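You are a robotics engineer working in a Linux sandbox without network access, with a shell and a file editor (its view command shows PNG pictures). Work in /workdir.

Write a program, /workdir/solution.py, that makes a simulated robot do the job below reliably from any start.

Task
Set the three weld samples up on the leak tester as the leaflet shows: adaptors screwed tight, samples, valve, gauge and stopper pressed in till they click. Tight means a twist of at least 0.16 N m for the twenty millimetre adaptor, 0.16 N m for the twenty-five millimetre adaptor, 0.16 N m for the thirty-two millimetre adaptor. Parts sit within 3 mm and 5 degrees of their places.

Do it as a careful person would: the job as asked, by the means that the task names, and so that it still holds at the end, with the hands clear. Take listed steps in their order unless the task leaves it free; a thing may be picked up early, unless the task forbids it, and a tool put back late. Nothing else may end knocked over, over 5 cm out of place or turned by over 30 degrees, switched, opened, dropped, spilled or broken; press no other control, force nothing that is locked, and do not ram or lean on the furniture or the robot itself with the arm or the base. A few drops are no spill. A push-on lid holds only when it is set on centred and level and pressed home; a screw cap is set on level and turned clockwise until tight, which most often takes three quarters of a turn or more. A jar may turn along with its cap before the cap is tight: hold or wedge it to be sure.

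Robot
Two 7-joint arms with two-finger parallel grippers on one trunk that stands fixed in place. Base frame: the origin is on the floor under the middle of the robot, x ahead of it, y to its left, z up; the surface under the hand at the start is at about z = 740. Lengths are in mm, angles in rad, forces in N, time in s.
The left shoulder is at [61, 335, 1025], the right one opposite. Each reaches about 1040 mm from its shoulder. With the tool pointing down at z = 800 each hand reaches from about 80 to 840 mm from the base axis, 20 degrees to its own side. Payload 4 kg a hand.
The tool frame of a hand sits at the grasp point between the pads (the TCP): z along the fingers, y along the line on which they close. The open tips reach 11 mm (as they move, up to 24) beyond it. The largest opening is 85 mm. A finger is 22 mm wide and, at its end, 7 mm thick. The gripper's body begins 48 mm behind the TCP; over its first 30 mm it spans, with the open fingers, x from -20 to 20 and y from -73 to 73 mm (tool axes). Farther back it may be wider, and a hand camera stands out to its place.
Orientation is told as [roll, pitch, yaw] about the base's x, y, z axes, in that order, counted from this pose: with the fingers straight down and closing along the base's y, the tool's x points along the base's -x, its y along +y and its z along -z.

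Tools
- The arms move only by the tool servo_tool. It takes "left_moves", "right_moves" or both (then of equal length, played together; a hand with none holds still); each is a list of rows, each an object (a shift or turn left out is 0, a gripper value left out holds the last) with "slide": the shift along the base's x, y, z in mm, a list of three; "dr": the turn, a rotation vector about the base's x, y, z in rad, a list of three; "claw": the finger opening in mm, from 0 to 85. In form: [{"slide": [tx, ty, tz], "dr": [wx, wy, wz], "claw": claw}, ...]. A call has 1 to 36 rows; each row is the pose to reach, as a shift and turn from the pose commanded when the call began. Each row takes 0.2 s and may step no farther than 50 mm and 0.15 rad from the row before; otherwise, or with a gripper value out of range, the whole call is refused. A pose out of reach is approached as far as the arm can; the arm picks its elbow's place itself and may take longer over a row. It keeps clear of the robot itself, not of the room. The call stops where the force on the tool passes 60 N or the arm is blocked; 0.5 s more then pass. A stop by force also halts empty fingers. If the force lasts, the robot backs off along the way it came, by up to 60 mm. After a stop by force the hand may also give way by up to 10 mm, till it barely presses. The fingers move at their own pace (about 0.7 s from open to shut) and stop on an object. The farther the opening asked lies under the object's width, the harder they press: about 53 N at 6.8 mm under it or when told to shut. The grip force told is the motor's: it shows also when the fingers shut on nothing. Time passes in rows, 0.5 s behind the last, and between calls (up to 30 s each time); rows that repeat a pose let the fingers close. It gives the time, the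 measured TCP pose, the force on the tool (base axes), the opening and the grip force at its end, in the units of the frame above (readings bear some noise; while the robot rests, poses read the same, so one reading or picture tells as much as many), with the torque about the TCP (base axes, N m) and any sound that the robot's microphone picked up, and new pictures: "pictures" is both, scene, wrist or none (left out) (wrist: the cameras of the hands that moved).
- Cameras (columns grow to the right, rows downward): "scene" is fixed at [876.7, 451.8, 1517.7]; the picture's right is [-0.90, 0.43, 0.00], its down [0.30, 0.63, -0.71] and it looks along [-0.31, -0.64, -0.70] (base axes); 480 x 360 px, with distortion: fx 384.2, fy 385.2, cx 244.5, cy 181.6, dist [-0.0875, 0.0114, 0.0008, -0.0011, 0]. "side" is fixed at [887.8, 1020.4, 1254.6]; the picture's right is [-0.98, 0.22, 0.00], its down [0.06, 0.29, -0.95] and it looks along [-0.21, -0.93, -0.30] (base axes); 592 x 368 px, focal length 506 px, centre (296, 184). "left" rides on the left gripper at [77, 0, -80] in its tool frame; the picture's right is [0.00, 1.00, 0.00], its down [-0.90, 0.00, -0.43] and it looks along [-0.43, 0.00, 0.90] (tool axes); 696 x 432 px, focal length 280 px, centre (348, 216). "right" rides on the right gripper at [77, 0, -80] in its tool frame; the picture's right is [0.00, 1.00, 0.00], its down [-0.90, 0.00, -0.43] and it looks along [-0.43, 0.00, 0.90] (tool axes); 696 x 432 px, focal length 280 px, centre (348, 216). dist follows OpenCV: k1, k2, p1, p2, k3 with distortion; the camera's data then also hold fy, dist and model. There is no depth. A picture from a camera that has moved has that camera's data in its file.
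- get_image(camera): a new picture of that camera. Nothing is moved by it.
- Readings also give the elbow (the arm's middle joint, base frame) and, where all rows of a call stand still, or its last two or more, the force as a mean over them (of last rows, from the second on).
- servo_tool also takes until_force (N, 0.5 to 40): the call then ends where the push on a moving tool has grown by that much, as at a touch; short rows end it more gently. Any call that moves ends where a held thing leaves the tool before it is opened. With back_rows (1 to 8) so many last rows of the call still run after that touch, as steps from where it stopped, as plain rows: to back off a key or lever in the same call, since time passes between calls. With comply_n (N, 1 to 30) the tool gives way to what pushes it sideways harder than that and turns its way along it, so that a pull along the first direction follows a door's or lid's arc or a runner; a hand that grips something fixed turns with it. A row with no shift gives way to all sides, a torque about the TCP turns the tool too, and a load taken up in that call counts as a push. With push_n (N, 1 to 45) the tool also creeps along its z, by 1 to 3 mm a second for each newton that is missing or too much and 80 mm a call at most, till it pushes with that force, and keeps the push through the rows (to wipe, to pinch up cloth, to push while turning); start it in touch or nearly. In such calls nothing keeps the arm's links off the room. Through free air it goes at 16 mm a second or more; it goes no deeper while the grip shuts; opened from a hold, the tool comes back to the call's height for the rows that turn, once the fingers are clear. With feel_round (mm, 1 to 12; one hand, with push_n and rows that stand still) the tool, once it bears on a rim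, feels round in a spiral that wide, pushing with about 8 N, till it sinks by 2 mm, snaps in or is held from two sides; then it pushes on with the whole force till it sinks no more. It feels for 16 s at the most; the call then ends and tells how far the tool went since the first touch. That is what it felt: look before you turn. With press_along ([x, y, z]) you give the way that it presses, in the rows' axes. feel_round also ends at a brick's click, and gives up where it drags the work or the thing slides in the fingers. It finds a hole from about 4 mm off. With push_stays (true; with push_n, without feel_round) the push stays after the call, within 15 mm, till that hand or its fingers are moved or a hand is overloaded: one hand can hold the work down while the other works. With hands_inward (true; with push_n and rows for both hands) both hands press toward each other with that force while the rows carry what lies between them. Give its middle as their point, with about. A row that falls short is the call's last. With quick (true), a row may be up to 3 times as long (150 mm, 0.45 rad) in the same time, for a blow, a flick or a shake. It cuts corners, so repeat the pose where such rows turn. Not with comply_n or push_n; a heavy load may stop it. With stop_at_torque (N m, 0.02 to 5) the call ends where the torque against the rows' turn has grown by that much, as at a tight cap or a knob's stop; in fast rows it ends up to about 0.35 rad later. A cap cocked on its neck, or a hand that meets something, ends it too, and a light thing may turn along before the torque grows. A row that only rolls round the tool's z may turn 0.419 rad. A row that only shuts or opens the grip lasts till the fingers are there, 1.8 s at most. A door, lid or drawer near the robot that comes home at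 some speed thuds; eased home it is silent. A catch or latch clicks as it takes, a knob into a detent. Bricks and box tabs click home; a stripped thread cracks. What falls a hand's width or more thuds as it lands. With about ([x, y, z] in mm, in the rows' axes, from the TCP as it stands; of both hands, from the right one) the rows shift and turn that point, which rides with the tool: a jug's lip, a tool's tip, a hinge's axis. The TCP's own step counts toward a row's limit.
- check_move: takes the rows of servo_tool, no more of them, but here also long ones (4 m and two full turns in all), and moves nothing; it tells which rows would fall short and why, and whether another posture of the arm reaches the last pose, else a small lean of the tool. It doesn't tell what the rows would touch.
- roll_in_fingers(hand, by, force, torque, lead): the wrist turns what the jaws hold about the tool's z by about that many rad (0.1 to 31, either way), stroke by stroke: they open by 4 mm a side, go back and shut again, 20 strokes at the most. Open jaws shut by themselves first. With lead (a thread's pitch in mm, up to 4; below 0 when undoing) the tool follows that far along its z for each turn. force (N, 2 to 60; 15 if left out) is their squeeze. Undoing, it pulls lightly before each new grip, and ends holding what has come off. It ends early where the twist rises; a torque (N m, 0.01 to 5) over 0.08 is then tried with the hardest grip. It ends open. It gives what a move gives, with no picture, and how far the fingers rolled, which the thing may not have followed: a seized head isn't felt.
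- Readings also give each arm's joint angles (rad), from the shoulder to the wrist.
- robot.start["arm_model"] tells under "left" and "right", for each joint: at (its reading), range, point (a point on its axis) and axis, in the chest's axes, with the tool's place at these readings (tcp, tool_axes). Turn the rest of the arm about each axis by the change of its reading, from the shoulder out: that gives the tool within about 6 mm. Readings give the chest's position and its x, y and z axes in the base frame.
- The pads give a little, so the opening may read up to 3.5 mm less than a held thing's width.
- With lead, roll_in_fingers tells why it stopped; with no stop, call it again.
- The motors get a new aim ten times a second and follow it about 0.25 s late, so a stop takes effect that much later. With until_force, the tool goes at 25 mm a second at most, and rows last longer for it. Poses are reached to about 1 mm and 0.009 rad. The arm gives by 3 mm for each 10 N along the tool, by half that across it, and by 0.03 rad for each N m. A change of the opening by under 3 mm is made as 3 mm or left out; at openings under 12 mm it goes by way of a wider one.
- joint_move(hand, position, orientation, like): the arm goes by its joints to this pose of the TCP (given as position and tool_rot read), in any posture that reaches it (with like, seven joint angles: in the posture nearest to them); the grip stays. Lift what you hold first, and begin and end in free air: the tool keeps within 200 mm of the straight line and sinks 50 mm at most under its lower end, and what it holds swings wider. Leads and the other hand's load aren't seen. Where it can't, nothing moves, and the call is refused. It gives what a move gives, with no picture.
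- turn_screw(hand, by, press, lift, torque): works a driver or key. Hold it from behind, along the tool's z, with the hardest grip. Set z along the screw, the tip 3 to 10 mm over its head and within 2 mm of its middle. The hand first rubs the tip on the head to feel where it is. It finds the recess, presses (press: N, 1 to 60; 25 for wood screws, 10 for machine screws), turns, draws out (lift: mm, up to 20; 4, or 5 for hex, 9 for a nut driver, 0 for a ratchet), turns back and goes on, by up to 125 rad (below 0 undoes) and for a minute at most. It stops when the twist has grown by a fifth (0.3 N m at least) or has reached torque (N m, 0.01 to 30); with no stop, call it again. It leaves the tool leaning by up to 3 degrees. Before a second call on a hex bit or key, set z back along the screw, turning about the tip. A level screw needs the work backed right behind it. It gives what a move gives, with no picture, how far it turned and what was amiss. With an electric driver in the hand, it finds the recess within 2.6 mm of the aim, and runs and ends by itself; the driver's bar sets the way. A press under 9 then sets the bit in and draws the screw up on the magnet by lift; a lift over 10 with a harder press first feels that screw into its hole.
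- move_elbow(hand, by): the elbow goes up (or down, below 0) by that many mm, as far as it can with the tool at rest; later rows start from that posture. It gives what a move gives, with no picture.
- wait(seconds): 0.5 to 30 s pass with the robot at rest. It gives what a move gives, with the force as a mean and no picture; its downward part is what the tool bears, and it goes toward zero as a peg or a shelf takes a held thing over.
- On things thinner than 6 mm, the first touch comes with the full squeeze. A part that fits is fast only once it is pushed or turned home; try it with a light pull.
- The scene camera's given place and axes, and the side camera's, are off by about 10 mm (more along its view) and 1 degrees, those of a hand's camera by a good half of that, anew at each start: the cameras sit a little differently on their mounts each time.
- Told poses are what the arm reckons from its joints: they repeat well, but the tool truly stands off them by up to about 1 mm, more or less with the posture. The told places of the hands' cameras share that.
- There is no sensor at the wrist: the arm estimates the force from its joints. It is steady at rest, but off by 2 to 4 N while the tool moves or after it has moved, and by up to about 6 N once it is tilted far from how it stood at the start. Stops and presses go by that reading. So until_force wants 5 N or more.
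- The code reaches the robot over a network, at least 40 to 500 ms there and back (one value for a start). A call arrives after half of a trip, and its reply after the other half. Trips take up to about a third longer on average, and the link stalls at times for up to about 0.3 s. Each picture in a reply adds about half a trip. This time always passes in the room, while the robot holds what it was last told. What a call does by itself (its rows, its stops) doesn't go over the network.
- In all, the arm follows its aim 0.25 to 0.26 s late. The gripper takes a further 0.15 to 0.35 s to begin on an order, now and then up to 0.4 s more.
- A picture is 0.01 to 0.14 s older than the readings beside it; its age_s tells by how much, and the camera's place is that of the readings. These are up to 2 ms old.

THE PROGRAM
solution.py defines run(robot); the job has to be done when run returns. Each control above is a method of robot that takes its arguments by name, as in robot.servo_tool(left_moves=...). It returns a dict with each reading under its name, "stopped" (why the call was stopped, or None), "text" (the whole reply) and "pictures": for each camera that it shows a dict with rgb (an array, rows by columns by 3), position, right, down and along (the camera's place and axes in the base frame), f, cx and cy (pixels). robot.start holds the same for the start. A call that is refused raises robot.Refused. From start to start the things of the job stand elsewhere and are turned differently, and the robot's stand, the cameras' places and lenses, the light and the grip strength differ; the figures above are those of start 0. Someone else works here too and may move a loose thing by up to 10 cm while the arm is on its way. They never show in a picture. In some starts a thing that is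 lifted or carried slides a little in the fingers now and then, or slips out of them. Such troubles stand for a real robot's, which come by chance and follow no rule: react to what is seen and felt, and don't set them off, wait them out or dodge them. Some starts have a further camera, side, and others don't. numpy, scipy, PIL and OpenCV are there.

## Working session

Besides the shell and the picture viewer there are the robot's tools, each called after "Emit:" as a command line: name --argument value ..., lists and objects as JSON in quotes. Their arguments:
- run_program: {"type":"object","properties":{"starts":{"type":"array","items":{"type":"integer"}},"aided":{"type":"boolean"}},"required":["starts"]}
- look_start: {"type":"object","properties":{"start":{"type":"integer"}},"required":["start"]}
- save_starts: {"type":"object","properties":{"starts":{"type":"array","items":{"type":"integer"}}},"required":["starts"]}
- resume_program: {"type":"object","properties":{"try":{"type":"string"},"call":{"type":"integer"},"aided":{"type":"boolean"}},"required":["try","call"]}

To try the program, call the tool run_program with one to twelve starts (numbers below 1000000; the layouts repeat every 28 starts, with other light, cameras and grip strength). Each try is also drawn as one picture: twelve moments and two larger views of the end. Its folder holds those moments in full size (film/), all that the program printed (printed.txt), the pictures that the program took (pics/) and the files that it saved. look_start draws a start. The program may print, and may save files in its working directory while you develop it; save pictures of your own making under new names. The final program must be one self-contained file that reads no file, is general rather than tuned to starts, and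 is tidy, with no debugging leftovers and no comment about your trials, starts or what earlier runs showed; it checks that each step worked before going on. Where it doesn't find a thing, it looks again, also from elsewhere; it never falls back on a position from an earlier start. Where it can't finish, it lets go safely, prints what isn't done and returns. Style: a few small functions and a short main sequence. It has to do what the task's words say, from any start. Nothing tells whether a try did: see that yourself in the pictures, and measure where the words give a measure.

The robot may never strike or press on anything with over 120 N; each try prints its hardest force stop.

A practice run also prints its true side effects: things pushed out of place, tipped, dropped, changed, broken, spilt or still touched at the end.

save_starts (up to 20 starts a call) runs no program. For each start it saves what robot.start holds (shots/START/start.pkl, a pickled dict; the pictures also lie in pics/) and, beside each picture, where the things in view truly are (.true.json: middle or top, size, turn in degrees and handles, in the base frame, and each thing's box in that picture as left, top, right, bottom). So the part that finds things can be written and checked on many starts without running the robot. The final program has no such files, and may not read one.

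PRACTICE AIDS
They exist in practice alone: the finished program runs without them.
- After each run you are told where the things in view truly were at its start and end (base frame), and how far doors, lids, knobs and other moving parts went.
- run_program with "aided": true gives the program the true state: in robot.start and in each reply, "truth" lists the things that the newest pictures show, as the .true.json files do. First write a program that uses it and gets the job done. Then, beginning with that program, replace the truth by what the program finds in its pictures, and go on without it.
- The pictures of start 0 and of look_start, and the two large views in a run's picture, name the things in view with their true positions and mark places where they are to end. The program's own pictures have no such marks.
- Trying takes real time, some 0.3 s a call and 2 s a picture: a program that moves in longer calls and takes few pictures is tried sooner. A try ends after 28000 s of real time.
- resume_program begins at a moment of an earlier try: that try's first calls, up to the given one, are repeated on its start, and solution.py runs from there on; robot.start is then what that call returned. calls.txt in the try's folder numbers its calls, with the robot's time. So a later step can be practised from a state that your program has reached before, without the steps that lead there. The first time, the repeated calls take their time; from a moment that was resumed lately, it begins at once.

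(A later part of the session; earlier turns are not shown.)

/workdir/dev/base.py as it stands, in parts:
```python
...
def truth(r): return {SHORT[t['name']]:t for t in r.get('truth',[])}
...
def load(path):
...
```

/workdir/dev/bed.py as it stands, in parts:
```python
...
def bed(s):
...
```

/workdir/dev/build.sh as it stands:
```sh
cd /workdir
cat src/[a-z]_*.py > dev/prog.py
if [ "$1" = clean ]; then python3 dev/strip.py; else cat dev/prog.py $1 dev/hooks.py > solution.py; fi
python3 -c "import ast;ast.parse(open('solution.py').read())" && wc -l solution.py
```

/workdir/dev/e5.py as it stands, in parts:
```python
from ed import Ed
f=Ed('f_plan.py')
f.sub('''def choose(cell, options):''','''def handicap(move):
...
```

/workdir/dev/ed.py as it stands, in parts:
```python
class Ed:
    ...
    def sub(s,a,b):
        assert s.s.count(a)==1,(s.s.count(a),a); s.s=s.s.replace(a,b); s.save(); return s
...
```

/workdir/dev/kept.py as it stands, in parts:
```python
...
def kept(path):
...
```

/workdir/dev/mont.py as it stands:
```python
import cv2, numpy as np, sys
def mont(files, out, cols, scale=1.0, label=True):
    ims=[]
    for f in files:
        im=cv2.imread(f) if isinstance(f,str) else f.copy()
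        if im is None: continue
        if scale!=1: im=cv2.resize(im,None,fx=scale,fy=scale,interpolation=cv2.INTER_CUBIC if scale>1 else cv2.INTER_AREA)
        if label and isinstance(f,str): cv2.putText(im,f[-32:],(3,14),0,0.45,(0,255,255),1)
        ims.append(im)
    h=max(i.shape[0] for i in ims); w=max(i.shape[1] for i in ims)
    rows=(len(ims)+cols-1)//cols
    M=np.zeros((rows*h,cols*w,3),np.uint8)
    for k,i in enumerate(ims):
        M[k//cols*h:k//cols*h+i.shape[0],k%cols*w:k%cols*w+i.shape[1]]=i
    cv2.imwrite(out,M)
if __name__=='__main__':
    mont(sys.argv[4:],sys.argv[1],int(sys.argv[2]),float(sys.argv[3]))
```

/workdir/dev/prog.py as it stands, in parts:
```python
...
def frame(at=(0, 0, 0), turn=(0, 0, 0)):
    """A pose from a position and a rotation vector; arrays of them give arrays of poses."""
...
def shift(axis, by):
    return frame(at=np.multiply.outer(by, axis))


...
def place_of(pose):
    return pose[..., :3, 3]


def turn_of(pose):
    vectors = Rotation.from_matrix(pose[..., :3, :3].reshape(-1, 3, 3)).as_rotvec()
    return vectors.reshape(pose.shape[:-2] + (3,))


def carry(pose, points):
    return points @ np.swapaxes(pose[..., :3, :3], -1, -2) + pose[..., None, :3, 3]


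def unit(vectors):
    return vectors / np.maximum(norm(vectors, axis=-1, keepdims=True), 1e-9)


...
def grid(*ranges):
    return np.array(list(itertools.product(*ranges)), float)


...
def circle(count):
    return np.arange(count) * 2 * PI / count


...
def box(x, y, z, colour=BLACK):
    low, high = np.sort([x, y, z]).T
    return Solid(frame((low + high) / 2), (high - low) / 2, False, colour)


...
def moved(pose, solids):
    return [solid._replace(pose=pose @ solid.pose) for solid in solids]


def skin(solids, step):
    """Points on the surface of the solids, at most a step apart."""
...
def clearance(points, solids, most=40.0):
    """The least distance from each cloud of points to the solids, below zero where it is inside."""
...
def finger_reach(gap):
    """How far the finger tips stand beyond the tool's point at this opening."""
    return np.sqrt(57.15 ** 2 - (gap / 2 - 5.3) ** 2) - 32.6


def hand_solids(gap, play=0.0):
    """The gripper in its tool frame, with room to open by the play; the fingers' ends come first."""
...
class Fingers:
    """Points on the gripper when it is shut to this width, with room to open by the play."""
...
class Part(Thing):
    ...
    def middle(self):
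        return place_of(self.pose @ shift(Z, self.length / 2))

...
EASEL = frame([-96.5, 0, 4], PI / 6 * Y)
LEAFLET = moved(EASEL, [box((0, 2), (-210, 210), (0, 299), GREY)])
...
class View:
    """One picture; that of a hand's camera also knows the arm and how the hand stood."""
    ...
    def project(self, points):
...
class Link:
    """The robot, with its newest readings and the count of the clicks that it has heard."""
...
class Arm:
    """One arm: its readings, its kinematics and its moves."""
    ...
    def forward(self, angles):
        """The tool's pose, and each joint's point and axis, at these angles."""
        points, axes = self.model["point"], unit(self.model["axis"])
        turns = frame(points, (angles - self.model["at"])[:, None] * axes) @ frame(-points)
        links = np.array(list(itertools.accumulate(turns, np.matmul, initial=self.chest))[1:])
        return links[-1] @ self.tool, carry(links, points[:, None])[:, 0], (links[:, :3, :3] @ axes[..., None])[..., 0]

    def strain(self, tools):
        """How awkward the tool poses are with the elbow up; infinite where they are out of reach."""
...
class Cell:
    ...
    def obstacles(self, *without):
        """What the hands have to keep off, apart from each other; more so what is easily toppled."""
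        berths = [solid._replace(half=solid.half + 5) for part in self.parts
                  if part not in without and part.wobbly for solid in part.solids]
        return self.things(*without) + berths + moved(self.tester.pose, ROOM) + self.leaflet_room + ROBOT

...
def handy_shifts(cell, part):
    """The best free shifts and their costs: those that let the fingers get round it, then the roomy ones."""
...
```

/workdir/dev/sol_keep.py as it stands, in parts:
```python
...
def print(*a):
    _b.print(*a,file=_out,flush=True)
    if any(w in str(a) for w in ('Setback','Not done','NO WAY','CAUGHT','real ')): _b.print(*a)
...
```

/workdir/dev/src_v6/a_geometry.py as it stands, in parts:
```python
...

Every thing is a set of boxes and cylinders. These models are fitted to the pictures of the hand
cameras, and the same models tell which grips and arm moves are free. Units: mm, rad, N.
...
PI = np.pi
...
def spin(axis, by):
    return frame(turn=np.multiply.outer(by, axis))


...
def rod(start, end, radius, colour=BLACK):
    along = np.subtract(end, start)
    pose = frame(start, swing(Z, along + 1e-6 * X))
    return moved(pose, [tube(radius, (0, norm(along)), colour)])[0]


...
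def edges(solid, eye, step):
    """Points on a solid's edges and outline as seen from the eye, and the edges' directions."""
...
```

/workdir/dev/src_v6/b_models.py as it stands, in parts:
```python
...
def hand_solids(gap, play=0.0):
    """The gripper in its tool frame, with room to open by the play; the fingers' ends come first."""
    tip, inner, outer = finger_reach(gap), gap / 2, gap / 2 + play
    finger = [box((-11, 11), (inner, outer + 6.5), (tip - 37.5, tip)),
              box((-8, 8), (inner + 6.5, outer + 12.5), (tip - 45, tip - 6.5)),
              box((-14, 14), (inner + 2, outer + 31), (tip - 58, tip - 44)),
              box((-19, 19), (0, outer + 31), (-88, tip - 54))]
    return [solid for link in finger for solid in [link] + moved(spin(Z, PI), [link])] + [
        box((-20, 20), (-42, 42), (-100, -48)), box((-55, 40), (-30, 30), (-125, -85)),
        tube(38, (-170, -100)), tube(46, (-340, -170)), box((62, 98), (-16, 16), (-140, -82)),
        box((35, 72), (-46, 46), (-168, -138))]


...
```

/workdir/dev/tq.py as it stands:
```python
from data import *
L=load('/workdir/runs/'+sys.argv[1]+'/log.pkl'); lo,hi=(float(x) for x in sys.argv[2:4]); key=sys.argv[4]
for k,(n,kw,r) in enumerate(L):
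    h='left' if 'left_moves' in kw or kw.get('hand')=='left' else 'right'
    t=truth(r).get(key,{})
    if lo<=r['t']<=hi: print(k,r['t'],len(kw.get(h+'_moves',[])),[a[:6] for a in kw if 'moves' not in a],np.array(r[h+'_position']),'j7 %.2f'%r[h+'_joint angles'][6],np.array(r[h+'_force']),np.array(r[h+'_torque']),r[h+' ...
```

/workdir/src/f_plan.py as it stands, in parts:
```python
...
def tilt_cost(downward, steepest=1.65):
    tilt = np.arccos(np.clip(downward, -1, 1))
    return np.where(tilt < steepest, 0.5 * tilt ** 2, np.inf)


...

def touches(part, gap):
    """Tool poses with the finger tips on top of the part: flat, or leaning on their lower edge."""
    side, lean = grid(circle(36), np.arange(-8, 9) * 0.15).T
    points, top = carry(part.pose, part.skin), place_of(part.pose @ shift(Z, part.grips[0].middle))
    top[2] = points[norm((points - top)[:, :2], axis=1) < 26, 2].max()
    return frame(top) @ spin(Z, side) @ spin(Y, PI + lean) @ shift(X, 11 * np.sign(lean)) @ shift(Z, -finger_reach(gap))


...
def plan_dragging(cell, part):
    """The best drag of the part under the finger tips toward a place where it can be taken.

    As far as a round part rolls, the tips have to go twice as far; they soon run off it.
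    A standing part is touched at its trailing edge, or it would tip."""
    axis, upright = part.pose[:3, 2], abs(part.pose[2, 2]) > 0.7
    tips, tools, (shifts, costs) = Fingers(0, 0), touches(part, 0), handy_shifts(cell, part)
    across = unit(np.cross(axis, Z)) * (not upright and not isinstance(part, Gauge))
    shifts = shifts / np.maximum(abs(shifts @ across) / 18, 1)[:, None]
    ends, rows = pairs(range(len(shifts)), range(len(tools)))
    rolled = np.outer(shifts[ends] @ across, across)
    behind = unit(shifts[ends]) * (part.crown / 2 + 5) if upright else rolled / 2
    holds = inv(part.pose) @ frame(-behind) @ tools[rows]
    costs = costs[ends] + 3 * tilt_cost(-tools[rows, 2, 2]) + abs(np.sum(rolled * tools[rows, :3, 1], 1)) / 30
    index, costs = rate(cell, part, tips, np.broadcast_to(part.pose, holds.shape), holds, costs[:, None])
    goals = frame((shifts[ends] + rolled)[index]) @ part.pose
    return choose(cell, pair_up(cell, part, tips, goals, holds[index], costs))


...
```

```bash
cd /workdir/dev; python3 tq.py 029_start56 283 400 leaf | cut -c1-170 | awk '{k=$(NF-3) $(NF-2) $(NF-4); if (k!=p || NR<9) print; p=k}'; cat state.py; cat > t51.py <<'E'
from data import *
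L=load('/workdir/runs/029_start56/log.pkl')
K=[];f=open('/workdir/runs/029_start56/kept.pkl','rb'); K=pickle.load(f)
t=truth(L[3][2]).get('leaf'); print(t)
print(place_of(K[6]),np.degrees(turn_of(K[6])), carry(K[6]@EASEL,np.array([[1,0,149.5]])))
room=moved(K[6],LEAFLET)
st=load('/workdir/runs/026_start56/log.pkl')[0][2]
class R: start=st
link=Link(R); arm=Arm(link,'right')
for n,kw,r in L:
    if 300<r['t']<330:
        link.reading=r; pts=arm.forward(arm.angles)[1]
        hs=hand_solids(arm.gap)
        print(r['t'],[round(float(clearance(carry(arm.pose,skin([s],5)),room,200)),0) for s in hs[4:]],'fore',clearance(np.linspace(pts[3],pts[5],30),room,300).round(), arm.angles)
E
python3 t51.py
```

```text
12 283.4 1 ['pictur'] [ 418.5  -78.9 1022.1] j7 2.65 [-0.3 -1.   0.2] [0.16 0.   0.11] 85.1   []  
13 303.7 19 [] [ 689.4 -102.3  945.6] j7 0.67 [-2.4 -0.8 -0.1] [ 0.11 -0.45  0.2 ] 0.0   [ 784. -343.  873.] -135.0 0
14 308.2 19 [] [ 960.2 -126.2  849.9] j7 -1.31 [-2.   0.7 -1.9] [ 0.03 -0.57  0.11] 0.0   [ 784. -343.  873.] -135.0 0
15 309.0 1 ['pictur'] [ 959.6 -126.4  848.5] j7 -1.32 [-1.3 -0.8 -2.8] [-0.02 -0.63  0.2 ] 0.0   [ 784. -343.  873.] -135.0 0
16 310.6 1 [] [ 959.3 -127.   828.4] j7 -1.35 [-1.6 -0.3 -2.5] [ 0.01 -0.65  0.2 ] 0.0   [ 784. -343.  873.] -135.0 0
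17 312.9 1 ['until_'] [ 958.3 -126.3  795.8] j7 -1.39 [-1.5  0.8 -1.4] [ 0.04 -0.57  0.1 ] 0.0 row 1   [ 783. -349.  873.] -136.0 0
18 314.2 1 ['until_'] [ 959.6 -126.3  795.7] j7 -1.38 [-2.4  1.9 -1.3] [ 0.07 -0.41 -0.12] 0.0 row 1   [ 783. -349.  873.] -136.0 0
19 315.4 3 ['push_n', 'press_'] [ 959.8 -126.   795.5] j7 -1.39 [-3.8 -0.3  5.5] [ 0.06 -0.42 -0.1 ] 0.0   [ 783. -349.  873.] -136.0 0
from data import *
def state(run,t=1e9):
    path=f'/workdir/runs/{run}'; L=load(path+'/log.pkl'); K=[]
    f=open(path+'/kept.pkl','rb')
    while True:
        try: K.append(pickle.load(f))
        except EOFError: break
    k=[k for k in K if k[1]<=t][-1]
    old=P.guess_bench; P.guess_bench=lambda v:k[5]; cell=Cell(Fake(L[0][2])); P.guess_bench=old
    cell.leaflet.pose=k[6]
    for p,q in zip(cell.parts,k[7]): p.pose=q
    cell.arm=[a for a in cell.arms if a.side==k[2]][0]; cell.arm.mount.pose=k[8]
    cell.link.reading=[r for n,kw,r in L if r['t']<=t][-1]; cell.by=dict(zip(KEYS,cell.parts))
    return cell,L
{'name': 'leaflet', 'centre': [784.0, -343.0, 873.0], 'size': [420.0, 193.0, 265.0], 'yaw': -135.0, 'tilt': 0, 'foot_top_z': [740.0, 1005.0]}
[ 783.56 -349.14  740.02] [  0.    0.  -45.8] [[ 769.   -334.17  872.99]]
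303.7 [200.0, 200.0, 200.0, 200.0, 200.0, 200.0, 200.0, 200.0, 200.0, 200.0] fore 300.0 [ 0.61  0.75 -0.02  1.32  0.82  0.93  0.67]
308.2 [28.0, 58.0, 25.0, 49.0, 29.0, 65.0, 79.0, 141.0, 74.0, 113.0] fore 287.0 [ 0.55  1.4   0.56  0.53  0.49  0.61 -1.31]
309.0 [28.0, 57.0, 25.0, 49.0, 28.0, 65.0, 79.0, 140.0, 74.0, 113.0] fore 287.0 [ 0.55  1.4   0.56  0.54  0.5   0.6  -1.32]
310.6 [27.0, 57.0, 22.0, 44.0, 18.0, 55.0, 68.0, 130.0, 63.0, 102.0] fore 276.0 [ 0.55  1.43  0.57  0.53  0.5   0.59 -1.35]
312.9 [27.0, 57.0, 17.0, 41.0, 9.0, 40.0, 53.0, 115.0, 48.0, 87.0] fore 262.0 [ 0.55  1.49  0.59  0.5   0.5   0.59 -1.39]
314.2 [28.0, 58.0, 18.0, 41.0, 10.0, 39.0, 53.0, 115.0, 48.0, 87.0] fore 262.0 [ 0.55  1.5   0.59  0.47  0.5   0.61 -1.38]
315.4 [28.0, 58.0, 18.0, 41.0, 10.0, 38.0, 52.0, 114.0, 48.0, 87.0] fore 261.0 [ 0.55  1.5   0.6   0.48  0.5   0.59 -1.39]
320.1 [33.0, 59.0, 38.0, 55.0, 51.0, 87.0, 101.0, 163.0, 97.0, 135.0] fore 300.0 [ 0.69  1.45  0.67  0.67  0.52  0.55 -1.52]
320.9 [37.0, 58.0, 46.0, 58.0, 59.0, 96.0, 109.0, 171.0, 104.0, 143.0] fore 300.0 [ 0.69  1.42  0.65  0.69  0.51  0.55 -1.49]
323.4 [53.0, 65.0, 62.0, 73.0, 75.0, 112.0, 125.0, 187.0, 119.0, 159.0] fore 300.0 [ 0.69  1.37  0.62  0.7   0.5   0.58 -1.43]
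326.2 [134.0, 145.0, 141.0, 150.0, 152.0, 178.0, 197.0, 200.0, 154.0, 200.0] fore 300.0 [ 0.43  0.78  0.2   1.08  0.3   1.05 -0.65]
328.8 [200.0, 200.0, 200.0, 200.0, 200.0, 200.0, 200.0, 200.0, 200.0, 200.0] fore 300.0 [ 0.21  0.29 -0.1   1.41  0.03  1.43  0.04]
```

```bash
cd /workdir/dev; grep -n "def rod" -A8 ../src/a_geometry.py; grep -n "def skin" -A22 ../src/a_geometry.py; grep -n "hand_solids\|hand\[" ../src/*.py | cut -c1-150; cat > t52.py <<'E'
from data import *
L=load('/workdir/runs/029_start56/log.pkl'); st=load('/workdir/runs/026_start56/log.pkl')[0][2]
class R: start=st
link=Link(R); arm=Arm(link,'right'); out=[]
for n,kw,r in L:
    if r.get('pictures',{}).get('right') and r['t']>300 and r['right_finger_gap']<60 and len(out)<2:
        link.reading=r; v=View(r['pictures']['right'],arm); g=arm.gap
        im=(255*(v.rgb[...,::-1]/255)**0.5).astype(np.uint8).copy()
        def dr(solids,col):
            for s in moved(arm.pose,solids):
                pts,_=edges(s,place_of(v.pose),1.5)
                for p in v.project(pts).round().astype(int):
                    if 0<=p[0]<696 and 0<=p[1]<432: im[p[1],p[0]]=col
        dr(hand_solids(g)[:8],(255,0,255))
        k=rod(np.array([0,g/2+25,finger_reach(g)-51]),np.array([0,57+g/14,-63-0.28*g]),9)
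        dr([k]+moved(spin(Z,PI),[k]),(0,255,0)); out.append(im[150:])
cv2.imwrite('m.png',cv2.resize(np.vstack(out),None,fx=1.5,fy=1.5))
E
python3 t52.py
```

```text
96:def rod(start, end, radius, colour=BLACK):
97-    along = np.subtract(end, start)
98-    pose = frame(start, swing(Z, along + 1e-6 * X))
99-    return moved(pose, [tube(radius, (0, norm(along)), colour)])[0]
100-
101-
102-def moved(pose, solids):
103-    return [solid._replace(pose=pose @ solid.pose) for solid in solids]
104-
106:def skin(solids, step):
107-    """Points on the surface of the solids, at most a step apart."""
108-    points = []
109-    for solid in solids:
110-        ticks = [np.linspace(-h, h, int(np.ceil(2 * h / step)) + 1) for h in solid.half]
111-        if solid.round:
112-            angle, z = grid(circle(int(2 * PI * solid.half[0] / step) + 4), ticks[2]).T
113-            local = np.c_[solid.half[0] * np.cos(angle), solid.half[0] * np.sin(angle), z]
114-        else:
115-            local = grid(*ticks)
116-            local = local[(abs(local) > solid.half - 1e-6).any(1)]
117-        points.append(carry(solid.pose, local))
118-    return np.concatenate(points)
119-
120-
121-def clearance(points, solids, most=40.0):
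122-    """The least distance from each cloud of points to the solids, below zero where it is inside."""
123-    flat = points.reshape(-1, 3).astype(np.float32).T.copy()
124-    low, high = flat.min(1, initial=np.inf) - most, flat.max(1, initial=-np.inf) + most
125-    least = np.full(flat.shape[1], most, np.float32)
126-    for solid in solids:
127-        axes, middle = solid.pose[:3, :3].astype(np.float32), place_of(solid.pose)
128-        extent = abs(axes) @ solid.half
../src/b_models.py:13:def hand_solids(gap, play=0.0):
../src/b_models.py:30:        self.width, self.opening, hand = width, width + 2 * play, hand_solids(width, play)
../src/b_models.py:31:        self.fingers, self.body = skin(hand[:4], 7.5), skin(hand[4:], 22)
../src/b_models.py:33:        self.open_pads = skin(hand_solids(self.opening)[:2], 7.5)
../src/c_vision.py:15:        self.hand = moved(arm.pose, hand_solids(arm.gap)[:8]) if arm else []
../src/d_arm.py:79:        return [rod(points[k], points[k + 2], 55) for k in (1, 3)] + moved(self.pose, hand_solids(self.gap))
../src/e_cell.py:4:OPEN_HAND = skin(hand_solids(85), 22)
../src/e_cell.py:63:        path = arm.way_back(self.obstacles() + self.other(arm).solids, skin(hand_solids(arm.gap), 15))
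```

View /workdir/dev/m.png

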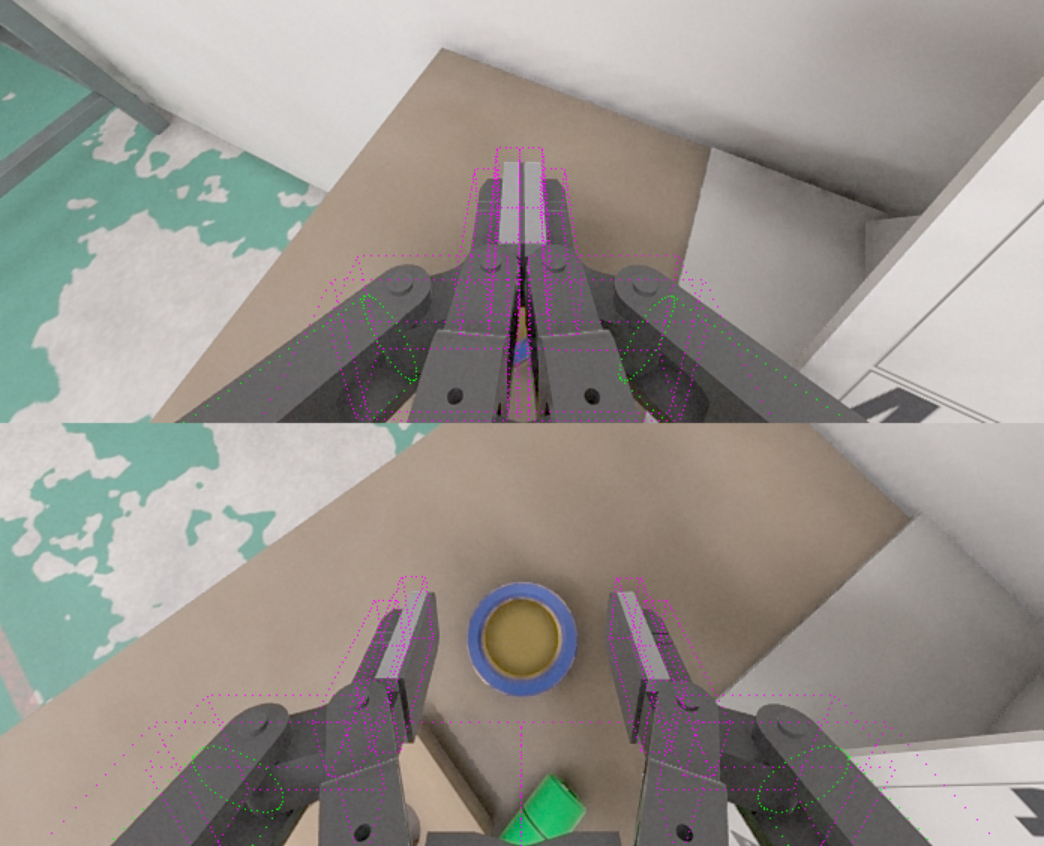

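```bash
cd /workdir/dev; cat all.sh t18.py; sh build.sh >/dev/null; sh all.sh t18.py > bed_old.txt 2>&1; cat > e6.py <<'E'
from ed import Ed
Ed('b_models.py').sub('''              box((-19, 19), (0, outer + 31), (-88, tip - 54))]''','''              box((-19, 19), (0, outer + 31), (-88, tip - 54)),
              rod((0, outer + 23, tip - 51), (0, 56 + outer / 7, -63 - 0.56 * outer), 9)]''')
Ed('c_vision.py').sub('hand_solids(arm.gap)[:8]','hand_solids(arm.gap)[:10]')
E
python3 e6.py; sh build.sh; sh all.sh t18.py > bed_out.txt 2>&1; cut -c1-250 bed_out.txt
```

```text
cd /workdir/dev; export OMP_NUM_THREADS=1 OPENBLAS_NUM_THREADS=1
python3 $1 0 2 > o0.txt 2>&1 & python3 $1 1 2 > o1.txt 2>&1; wait; sort -n o0.txt o1.txt
from bed import *
import warnings; warnings.simplefilter("ignore")
P.print=lambda *a:None
for s in ([int(x) for x in sys.argv[1].split(',') if x] if ',' in sys.argv[1] else range(28)[int(sys.argv[1])::2]):
    cell=bed(s); out=f'{s:2d}'; t=time.time()
    def survey(arm): arm.calibrated=True
    cell.survey=survey; ww=cell.work_with
    def work_with(arm):
        global out
        if arm is cell.arm: return
        try: ww(arm)
        except Setback:
            out+=f' NOPARK{cell.arm.angles}'; sg=np.sign(cell.arm.shoulder[1]); cell.setarm(cell.arm,frame([270,1.3*cell.arm.shoulder[1],1090],PI*Y),np.array([-.18*sg,-.19,.22*sg,1.88,0,1.45,1.5])); cell.parked=cell.arm; cell.arm=arm
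        out+=' |'
    cell.work_with=work_with
    def fit_part(cell,m):
        global out; out+=' '+desc(cell,m); act(cell,m); m.part.done=isinstance(m.part,Adaptor); m.part.ready=not isinstance(m.part,Gauge) or m.goal[:3,0]@cell.tester.pose[:3,0]<-0.99
    def clear_part(cell,m):
        global out; out+=' CLR-'+desc(cell,m); act(cell,m)
    def drag_part(cell,m):
        global out; p=m.part; way=place_of(m.goal)-place_of(p.pose); home=p.pose
        out+=' DRAG-'+desc(cell,m)+str((way@cell.tester.pose[:3,:2]).round().astype(int)); act(cell,m)
        ac=unit(np.cross(home[:3,2],Z))*(abs(home[2,2])<.7 and not isinstance(p,Gauge)); p.pose=frame(0.85*(way-ac*(way@ac)/2))@home
    def press_part(cell,m):
        global out; out+=" P%s%.0f"%(m.arm.side[0],np.degrees(np.arccos(min(1,-(m.goal@m.hold)[2,2])))); act(cell,m); m.part.done=True
    P.fit_part,P.clear_part,P.drag_part,P.press_part=fit_part,clear_part,drag_part,press_part
    for step in cell.steps:
        try:
            if step is cell.steps[1]: make_room(cell); out+=' ;'
            do_step(cell,step)
        except Setback as e:
            todo=[p for p in step if not p.done]; out+=' STUCK:'+','.join(cell.key[p] for p in todo)
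            pickle.dump(([p.pose for p in cell.parts],cell.link.reading,cell.arm.side),open(f'cells/stuck{s}.pkl','wb'))
            for p in todo: p.pose=p.seat; p.done=True
    print(out,f'{(time.time()-t):.0f}s',flush=True)
1521 solution.py
 0 a25R0:0.2(0,0) a20R0:0.3(0,0) STUCK:a32 CLR-gauR0:2.3(9,9) ; | s25L0:1.0(11,75) | Pr0 s32R0:0.7(35,50) Pr0 s20R0:3.1(18,75) Pr9 gauR0:1.8(36,60) Pr0 | valL1:2.0(29,60) | Pr9 stoR1:1.1(16,16) Pr0 5s
 1 a25R0:0.1(0,0) a32R0:0.1(0,0) a20R0:0.7(16,16) DRAG-gauR:2.2(0,0)[35  0] CLR-gauR0:3.1(21,21) CLR-valR0:3.3(15,15) ; | s25L0:1.0(26,60) Pl17 | s32R0:1.2(10,75) Pr0 s20R0:1.1(25,60) Pr9 gauR0:1.8(21,75) Pr0 valR1:2.3(14,75) Pr17 stoR1:0.8(0,0) Pr0 
 2 a25R0:0.3(8,8) a32R0:0.7(16,16) a20R0:0.3(0,0) DRAG-valR:2.1(9,9)[14 23] | CLR-valL0:2.8(15,15) ; s25L0:1.4(11,75) Pl9 s32L0:1.2(18,75) Pl17 s20L0:1.5(5,90) Pl0 | | gauL0:2.9(6,90) Pl9 valL1:2.1(14,75) Pl0 | stoR1:1.3(16,16) Pr0 8s
 3 a25L0:0.8(16,16) a32L0:0.1(0,0) a20L0:0.1(0,0) DRAG-s32L:0.8(9,9)[-39  19] DRAG-s20L:2.1(26,26)[-27   4] CLR-gauL2:2.7(24,24) ; s25L0:1.5(11,75) Pl0 s32L0:1.1(25,60) Pl0 s20L0:2.4(18,75) Pl9 gauL0:2.4(36,60) Pl9 | valR1:2.5(14,75) | Pl9 stoL1:0.8(
 4 a25R0:0.5(0,0) a32R0:0.5(16,16) a20R0:0.3(8,8) DRAG-s25R:1.1(17,17)[16 22] DRAG-gauR:1.7(0,0)[50  0] CLR-gauR0:2.1(9,9) DRAG-valR:0.8(0,0)[-2 30] ; | s25L0:1.1(26,60) Pl9 s32L0:1.2(35,50) Pl17 s20L0:2.5(18,75) Pl0 | gauR0:2.0(36,60) Pr9 valR1:2.6(
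 5 a25L0:0.1(0,0) a32L0:0.1(0,0) a20L0:0.2(0,0) DRAG-s32L:4.0(52,52)[-30  21] DRAG-s32L:3.1(52,52)[-33  14] DRAG-gauL:1.7(9,9)[-25  25] CLR-gauL0:3.1(24,24) CLR-valL0:2.4(14,14) ; s25L0:1.4(4,90) Pl0 s32L0:2.2(38,50) Pl0 s20L0:1.4(5,90) Pl9 | gauR0:1
 6 a25R0:0.3(0,0) a32R0:0.3(8,8) a20R0:0.1(0,0) ; s25R0:2.9(18,75) Pr0 s32R0:1.7(38,50) Pr0 | s20L0:3.0(16,90) Pl0 gauL0:3.8(21,75) gauL1:0.3(0,0) Pl0 valL1:2.1(1,90) Pl0 stoL1:1.1(0,0) Pl0 6s
 7 a25R0:0.5(16,16) a32R0:0.1(0,0) a20R0:0.9(16,16) | CLR-s20L0:4.3(38,38) ; s25L0:1.6(4,90) Pl9 s32L0:1.2(18,75) Pl9 s20L0:1.1(25,60) Pl17 | gauR0:1.8(21,75) Pr17 valR1:2.8(1,90) | Pl17 stoL1:1.1(8,8) Pl9 7s
 8 a25L0:0.1(0,0) a32L0:0.1(0,0) a20L0:0.1(0,0) CLR-s32L0:1.7(10,10) ; s25L0:1.1(11,75) Pl0 s32L0:0.7(45,40) Pl0 s20L0:2.3(5,90) Pl9 gauL0:4.1(6,90) gauL1:0.4(16,16) Pl9 valL1:2.1(1,90) Pl9 stoL1:1.1(16,16) Pl0 6s
 9 a25L0:0.5(0,0) a32L0:0.3(0,0) a20L0:0.6(16,16) CLR-gauL2:2.4(21,21) CLR-valL0:4.7(31,31) ; s25L0:1.1(26,60) Pl0 s32L0:0.7(45,40) Pl0 s20L0:0.2(16,16) Pl0 gauL0:3.8(21,75) gauL1:0.3(0,0) Pl0 valL1:1.7(29,60) Pl0 stoL1:2.2(16,16) Pl0 5s
10 a25L0:0.2(0,0) a32L0:0.3(8,8) a20L0:0.1(0,0) ; s25L0:1.0(26,60) Pl0 s32L0:1.3(35,50) Pl0 s20L0:1.3(25,60) Pl0 | gauR0:3.6(36,60) gauR1:0.3(0,0) Pr0 | valL1:1.8(14,75) Pl0 stoL1:1.5(16,16) Pl0 6s
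11 a32L0:0.1(0,0) a20L0:0.2(0,0) CLR-a25L0:3.1(60,60) a25L0:0.1(0,0) DRAG-s32L:1.9(17,17)[35  9] CLR-s32L1:3.3(25,25) DRAG-s20L:1.1(17,17)[40 -2] ; s25L0:0.9(46,40) Pl0 s32L0:0.7(45,40) Pl0 s20L0:2.2(16,90) Pl9 gauL0:3.0(36,60) Pl9 valL1:2.1(1,90) Pl
12 a25R0:0.3(0,0) a32R0:0.1(0,0) a20R0:0.5(16,16) ; s25R0:0.9(46,40) Pr9 | s32L0:0.7(45,40) Pl17 s20L0:1.6(5,90) Pl17 valL1:2.5(29,60) Pl17 | gauR0:3.3(36,60) Pr9 stoR1:1.1(8,8) Pr0 5s
13 a25L0:0.1(0,0) a32L0:0.1(0,0) a20L0:0.3(8,8) CLR-gauL2:3.3(10,9) ; s25L0:1.5(18,75) Pl0 s32L0:1.2(25,60) Pl0 s20L0:2.2(18,75) Pl0 gauL0:3.8(6,90) Pl0 valL1:2.3(14,75) Pl0 | stoR1:0.8(0,0) Pr0 6s
14 a25L0:0.3(0,0) a32L0:0.4(8,8) a20L0:0.3(8,8) ; s25L0:1.9(46,40) Pl0 s32L0:1.5(18,75) Pl0 s20L0:2.6(18,75) Pl0 gauL0:5.1(6,90) gauL1:0.3(0,0) Pl9 stoL1:1.4(16,16) Pl0 CLR-valL0:3.7(46,46) valL1:3.0(15,90) Pl0 6s
15 a25R0:0.1(0,0) a32R0:0.3(8,8) a20R0:0.1(0,0) | CLR-s25L1:3.3(16,16) ; s25L0:0.9(36,50) Pl0 s32L0:2.2(38,50) Pl0 s20L0:1.6(10,75) Pl0 | gauR0:4.6(21,75) gauR1:0.3(0,0) Pr0 | valL1:2.2(1,90) Pl0 stoL1:1.1(16,16) Pl0 9s
16 a25L0:0.2(0,0) a32L0:0.3(0,0) a20L0:0.2(0,0) CLR-gauL2:2.6(9,9) ; s25L0:1.7(18,75) Pl0 s32L0:1.7(25,60) Pl0 s20L0:1.1(10,75) Pl0 gauL0:3.7(36,60) gauL1:0.3(0,0) Pl0 valL1:1.8(39,50) Pl0 stoL1:0.8(0,0) Pl0 5s
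17 a25L0:0.1(0,0) a32L0:0.8(16,16) a20L0:0.3(8,8) DRAG-s32L:1.0(0,0)[-5 60] | CLR-gauR2:5.4(24,24) | CLR-valL1:2.7(29,29) ; s25L0:2.5(16,90) Pl0 s32L0:1.8(25,60) Pl0 s20L0:1.2(14,75) Pl0 gauL0:3.4(36,60) gauL1:0.3(0,0) Pl0 valL1:1.7(29,60) Pl0 stoL1:
18 a25L0:1.1(16,16) a32L0:0.1(0,0) a20L0:0.4(8,8) CLR-valL0:2.7(20,20) ; s25L0:2.1(16,90) Pl9 s32L0:0.8(25,60) Pl9 s20L0:2.9(18,75) Pl17 | gauR0:1.8(21,75) Pr17 valR1:2.3(14,75) | Pl17 | stoR1:1.6(16,16) Pr0 4s
19 a25L0:0.3(0,0) a32L0:0.2(0,0) a20L0:0.1(0,0) DRAG-s20L:0.9(0,0)[45 -3] DRAG-gauL:1.3(0,0)[-32  32] CLR-gauL0:1.6(9,9) CLR-valL0:2.2(1,1) ; s25L0:1.7(16,90) Pl0 s32L0:1.2(10,75) Pl0 s20L0:1.1(7,75) Pl0 gauL0:3.4(36,60) gauL1:0.3(0,0) Pl0 valL1:1.7(
20 a25R0:0.3(0,0) a32R0:0.1(0,0) a20R0:0.7(16,16) | CLR-gauL2:3.7(24,24) ; | s25R0:2.0(26,60) Pr0 s32R0:1.1(18,75) Pr0 | s20L0:1.2(25,60) Pl0 gauL0:3.9(36,60) gauL1:0.3(0,0) Pl0 | valR1:2.1(49,40) Pr0 stoR1:1.1(16,16) Pr0 7s
21 a25L0:0.6(16,16) a32L0:0.3(0,0) a20L0:0.5(16,16) CLR-gauL2:2.8(21,21) CLR-valL0:2.4(1,1) ; s25L0:2.2(18,75) Pl0 s32L0:1.7(25,60) Pl0 s20L0:3.3(16,90) Pl0 gauL0:3.5(36,60) gauL1:0.3(0,0) Pl0 valL1:1.7(29,60) Pl0 stoL1:1.8(16,16) Pl0 5s
22 a25R0:0.1(0,0) a32R0:0.1(0,0) a20R0:0.2(0,0) | CLR-s32L0:1.3(20,20) | CLR-gauR2:2.8(9,9) CLR-valR0:2.0(14,14) ; | s25L0:1.5(4,90) | Pr0 s32R0:1.0(10,75) Pr0 s20R0:2.0(35,50) Pr9 gauR0:1.8(36,60) Pr0 valR1:2.1(1,90) Pr9 stoR1:1.1(16,16) Pr0 9s
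23 a25L0:0.4(8,8) a32L0:0.3(8,8) a20L0:0.1(0,0) DRAG-valL:0.9(0,0)[  2 -36] ; s25L0:1.7(16,90) Pl0 s32L0:2.2(18,75) Pl0 s20L0:1.1(25,60) Pl9 | gauR0:3.1(6,90) Pr17 | valL1:2.1(14,75) Pl9 stoL1:0.8(0,0) Pl0 5s
24 a25L0:0.1(0,0) a32L0:0.5(16,16) a20L0:0.9(16,16) CLR-s20L1:3.9(35,35) CLR-gauL2:2.5(21,21) DRAG-valL:1.7(9,9)[ 35 -10] ; s25L0:1.0(26,60) Pl0 s32L0:1.9(25,60) Pl0 s20L0:1.5(45,40) Pl0 gauL0:3.5(21,75) gauL1:0.3(0,0) Pl0 valL1:3.0(15,90) Pl0 stoL1:
25 a25L0:0.1(0,0) a32L0:0.9(16,16) a20L0:0.3(8,8) CLR-s32L0:2.1(20,20) ; s25L0:2.2(18,75) Pl0 s32L0:0.8(25,60) Pl0 s20L0:1.1(10,75) Pl9 gauL0:3.7(6,90) gauL1:0.3(8,8) Pl9 valL1:2.0(14,75) Pl9 | stoR1:1.5(8,8) Pr0 5s
26 a25L0:0.1(0,0) a32L0:0.1(0,0) a20L0:0.2(0,0) DRAG-s32L:2.0(34,34)[-33 -12] CLR-s32L0:3.0(29,29) CLR-valL0:1.7(1,1) ; s25L0:1.0(11,75) Pl0 s32L0:0.7(35,50) Pl0 s20L0:1.5(5,90) Pl9 | gauR0:2.1(21,75) Pr17 | valL1:1.7(29,60) Pl9 stoL1:0.9(0,0) Pl0 8s
27 a32L0:0.2(0,0) a20L0:0.6(16,16) DRAG-a25L:0.6(9,9)[ 8 18] a25L0:0.4(0,0) CLR-gauL2:2.6(6,6) ; s25L0:1.0(36,50) Pl0 s32L0:2.3(5,90) Pl0 s20L0:1.9(5,90) Pl0 gauL0:3.5(36,60) gauL1:0.3(0,0) Pl0 valL1:3.0(15,90) Pl0 stoL1:1.4(0,0) Pl0 6s
```

```bash
cd /workdir/dev; grep -c STUCK bed_old.txt bed_out.txt; cat > t53.py <<'E'
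from bed import *
cell=bed(0); p=cell.by['a32']
for k in ('a25','a20'): cell.by[k].pose=cell.by[k].seat
print(p.middle, carry(inv(cell.leaflet.pose),p.middle[None]))
tips=Fingers(0,0); ob=cell.obstacles(p)
sh,c=handy_shifts(cell,p); print(sh[:8],c[:8])
for name,off in (('centre',0*X),('trail',-21*unit(sh[0])),('trailx',21*X),('traily',-21*Y)):
  for roll in np.arange(0,360,45):
    side,lean=grid(circle(72),np.arange(4,9)*0.15).T
    T=frame(p.middle+16*Z+off)@spin(Z,side)@spin(Y,PI+lean)@shift(X,9)@spin(Z,np.radians(roll))@shift(Z,-finger_reach(0))
    out=[]
    for arm in cell.arms:
        s=arm.strain(T); ok=np.isfinite(s)
        if ok.any():
            b=clearance(carry(T[ok],tips.body),ob,40); i=b.argmax(); out.append((arm.side,int(ok.sum()),int((b>6).sum()),round(float(b[i]),1),round(np.degrees(side[ok][i])),round(np.degrees(lean[ok][i])),round(s[ok][i],1)))
    print(name,roll,out)
E
python3 t53.py
```

```text
bed_old.txt:0
bed_out.txt:1
[ 958.87 -120.02  755.99] [[-36.17 282.57  15.99]]
[[-21.05  50.81   0.  ]
 [  0.    60.     0.  ]
 [-22.96  55.43   0.  ]
 [  0.    55.     0.  ]
 [-19.13  46.19   0.  ]
 [  0.    50.     0.  ]
 [  0.    45.     0.  ]
 [ 17.22  41.57   0.  ]] [2.23 2.25 2.28 2.29 2.31 2.33 2.37 2.39]
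centre 0 [('left', 2, 1, 11.7, 140, 69, np.float64(1.3)), ('right', 39, 3, 8.1, 155, 69, np.float64(0.8))]
centre 45 [('left', 2, 1, 7.0, 140, 69, np.float64(1.3)), ('right', 39, 3, 10.0, 160, 60, np.float64(0.5))]
centre 90 [('left', 2, 1, 12.6, 140, 69, np.float64(1.3)), ('right', 39, 4, 12.3, 160, 60, np.float64(0.5))]
centre 135 [('left', 2, 0, 3.8, 165, 69, np.float64(1.3)), ('right', 39, 6, 12.8, 165, 52, np.float64(0.6))]
centre 180 [('left', 2, 0, -12.4, 140, 69, np.float64(1.3)), ('right', 39, 0, 1.4, 165, 52, np.float64(0.6))]
centre 225 [('left', 2, 0, 3.8, 140, 69, np.float64(1.3)), ('right', 39, 1, 6.7, 165, 52, np.float64(0.6))]
centre 270 [('left', 2, 1, 12.6, 140, 69, np.float64(1.3)), ('right', 39, 9, 19.1, 165, 52, np.float64(0.6))]
centre 315 [('left', 2, 2, 8.8, 165, 69, np.float64(1.3)), ('right', 39, 9, 12.8, 165, 52, np.float64(0.6))]
trail 0 [('right', 38, 0, -5.1, 155, 69, np.float64(0.7))]
trail 45 [('right', 38, 0, -1.8, 155, 69, np.float64(0.7))]
trail 90 [('right', 38, 1, 11.1, 155, 69, np.float64(0.7))]
trail 135 [('right', 38, 0, 2.7, 165, 52, np.float64(0.6))]
trail 180 [('right', 38, 0, -7.3, 160, 60, np.float64(0.5))]
trail 225 [('right', 38, 0, -4.3, 160, 60, np.float64(0.5))]
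trail 270 [('right', 38, 6, 11.6, 160, 60, np.float64(0.5))]
trail 315 [('right', 38, 0, 2.7, 165, 52, np.float64(0.6))]
trailx 0 [('right', 27, 0, 0.6, 170, 52, np.float64(0.7))]
trailx 45 [('right', 27, 1, 6.3, 160, 69, np.float64(0.7))]
trailx 90 [('right', 27, 1, 7.0, 160, 69, np.float64(0.7))]
trailx 135 [('right', 27, 0, 4.9, 165, 60, np.float64(0.6))]
trailx 180 [('right', 27, 0, 0.6, 170, 52, np.float64(0.7))]
trailx 225 [('right', 27, 0, 2.1, 165, 60, np.float64(0.6))]
trailx 270 [('right', 27, 7, 16.7, 165, 60, np.float64(0.6))]
trailx 315 [('right', 27, 4, 15.5, 165, 60, np.float64(0.6))]
traily 0 [('right', 43, 0, -0.8, 155, 60, np.float64(0.7))]
traily 45 [('right', 43, 0, 1.9, 155, 60, np.float64(0.7))]
traily 90 [('right', 43, 3, 8.6, 155, 60, np.float64(0.7))]
traily 135 [('right', 43, 0, 4.1, 155, 60, np.float64(0.7))]
traily 180 [('right', 43, 0, -4.4, 155, 60, np.float64(0.7))]
traily 225 [('right', 43, 0, 1.9, 155, 60, np.float64(0.7))]
traily 270 [('right', 43, 4, 10.2, 160, 52, np.float64(0.7))]
traily 315 [('right', 43, 1, 6.5, 155, 69, np.float64(0.6))]
```

```bash
cd /workdir/dev; cat > e6.py <<'E'
from ed import Ed
e=Ed('f_plan.py')
e.sub('''def touches(part, gap):
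    """Tool poses with the finger tips on top of the part: flat, or leaning on their lower edge."""
    side, lean = grid(circle(36), np.arange(-8, 9) * 0.15).T
''','''def touches(part, gap, rolls=(0,)):
    """Tool poses with the finger tips on top of the part: flat, or leaning on their lower edge."""
    side, lean, roll = grid(circle(36), np.arange(-8, 9) * 0.15, rolls).T
''')
e.sub('''    return frame(top) @ spin(Z, side) @ spin(Y, PI + lean) @ shift(X, 11 * np.sign(lean)) @ shift(Z, -finger_reach(gap))
''','''    on_edge = spin(Y, PI + lean) @ shift(X, np.where(roll, 6.5, 11) * np.sign(lean))
    return frame(top) @ spin(Z, side) @ on_edge @ spin(Z, roll) @ shift(Z, -finger_reach(gap))
''')
e.sub('touches(part, 0), handy','touches(part, 0, (0, PI / 2)), handy')
e.sub('''    costs = costs[ends] + 3 * tilt_cost(-tools[rows, 2, 2]) + abs(np.sum(rolled * tools[rows, :3, 1], 1)) / 30
''','''    closing = tools[rows, :3, 1]
    costs = costs[ends] + 3 * tilt_cost(-tools[rows, 2, 2]) + abs(closing[:, 2]) + abs(np.sum(rolled * closing, 1)) / 30
''')
E
python3 e6.py; sh build.sh; sh all.sh t18.py > bed_out.txt 2>&1; grep -c STUCK bed_out.txt; grep -oE "^ ?[0-9]+ |DRAG[^]]*\]|[0-9]+s$" bed_out.txt | tr '\n' ' '; head -1 bed_out.txt
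```

```text
1523 solution.py
0
 0  DRAG-a32R:6.0(52,52)[-51 -21] 6s  1  DRAG-gauR:2.2(0,0)[35  0] 6s  2  DRAG-valR:2.1(9,9)[14 23] 8s  3  DRAG-s32L:0.8(9,9)[-39  19] DRAG-s20L:2.1(26,26)[-27   4] 8s  4  DRAG-s25R:1.2(17,17)[16 22] DRAG-gauR:1.7(0,0)[50  0] DRAG-valR:0.8(0,0)[-2 30] 8s  5  DRAG-s32L:4.0(52,52)[-30  21] DRAG-s32L:3.1(52,52)[-33  14] DRAG-gauL:1.7(9,9)[-25  25] 9s  6  6s  7  7s  8  7s  9  5s 10  6s 11  DRAG-s32L:1.9(17,17)[35  9] DRAG-s20L:1.1(17,17)[40 -2] 7s 12  4s 13  6s 14  6s 15  9s 16  5s 17  DRAG-s32L:1.0(0,0)[-5 60] 14s 18  4s 19  DRAG-s20L:0.9(0,0)[45 -3] DRAG-gauL:1.3(0,0)[-32  32] 9s 20  7s 21  6s 22  10s 23  DRAG-valL:0.9(0,0)[  2 -36] 5s 24  DRAG-valL:1.7(9,9)[ 35 -10] 6s 25  6s 26  DRAG-s32L:2.0(34,34)[-33 -12] 9s 27  DRAG-a25L:0.6(9,9)[ 8 18] 7s  0 a25R0:0.2(0,0) a20R0:0.3(0,0) DRAG-a32R:6.0(52,52)[-51 -21] | CLR-a32L0:3.1(50,50) a32L0:0.6(16,16) | CLR-gauR0:2.3(9,9) ; | s25L0:1.0(11,75) | Pr0 s32R0:0.7(35,50) Pr0 s20R0:3.1(18,75) Pr9 gauR0:1.8(36,60) Pr0 | valL1:2.0(29,60) | Pr9 stoR1:1.1(16,16) Pr0 6s
```

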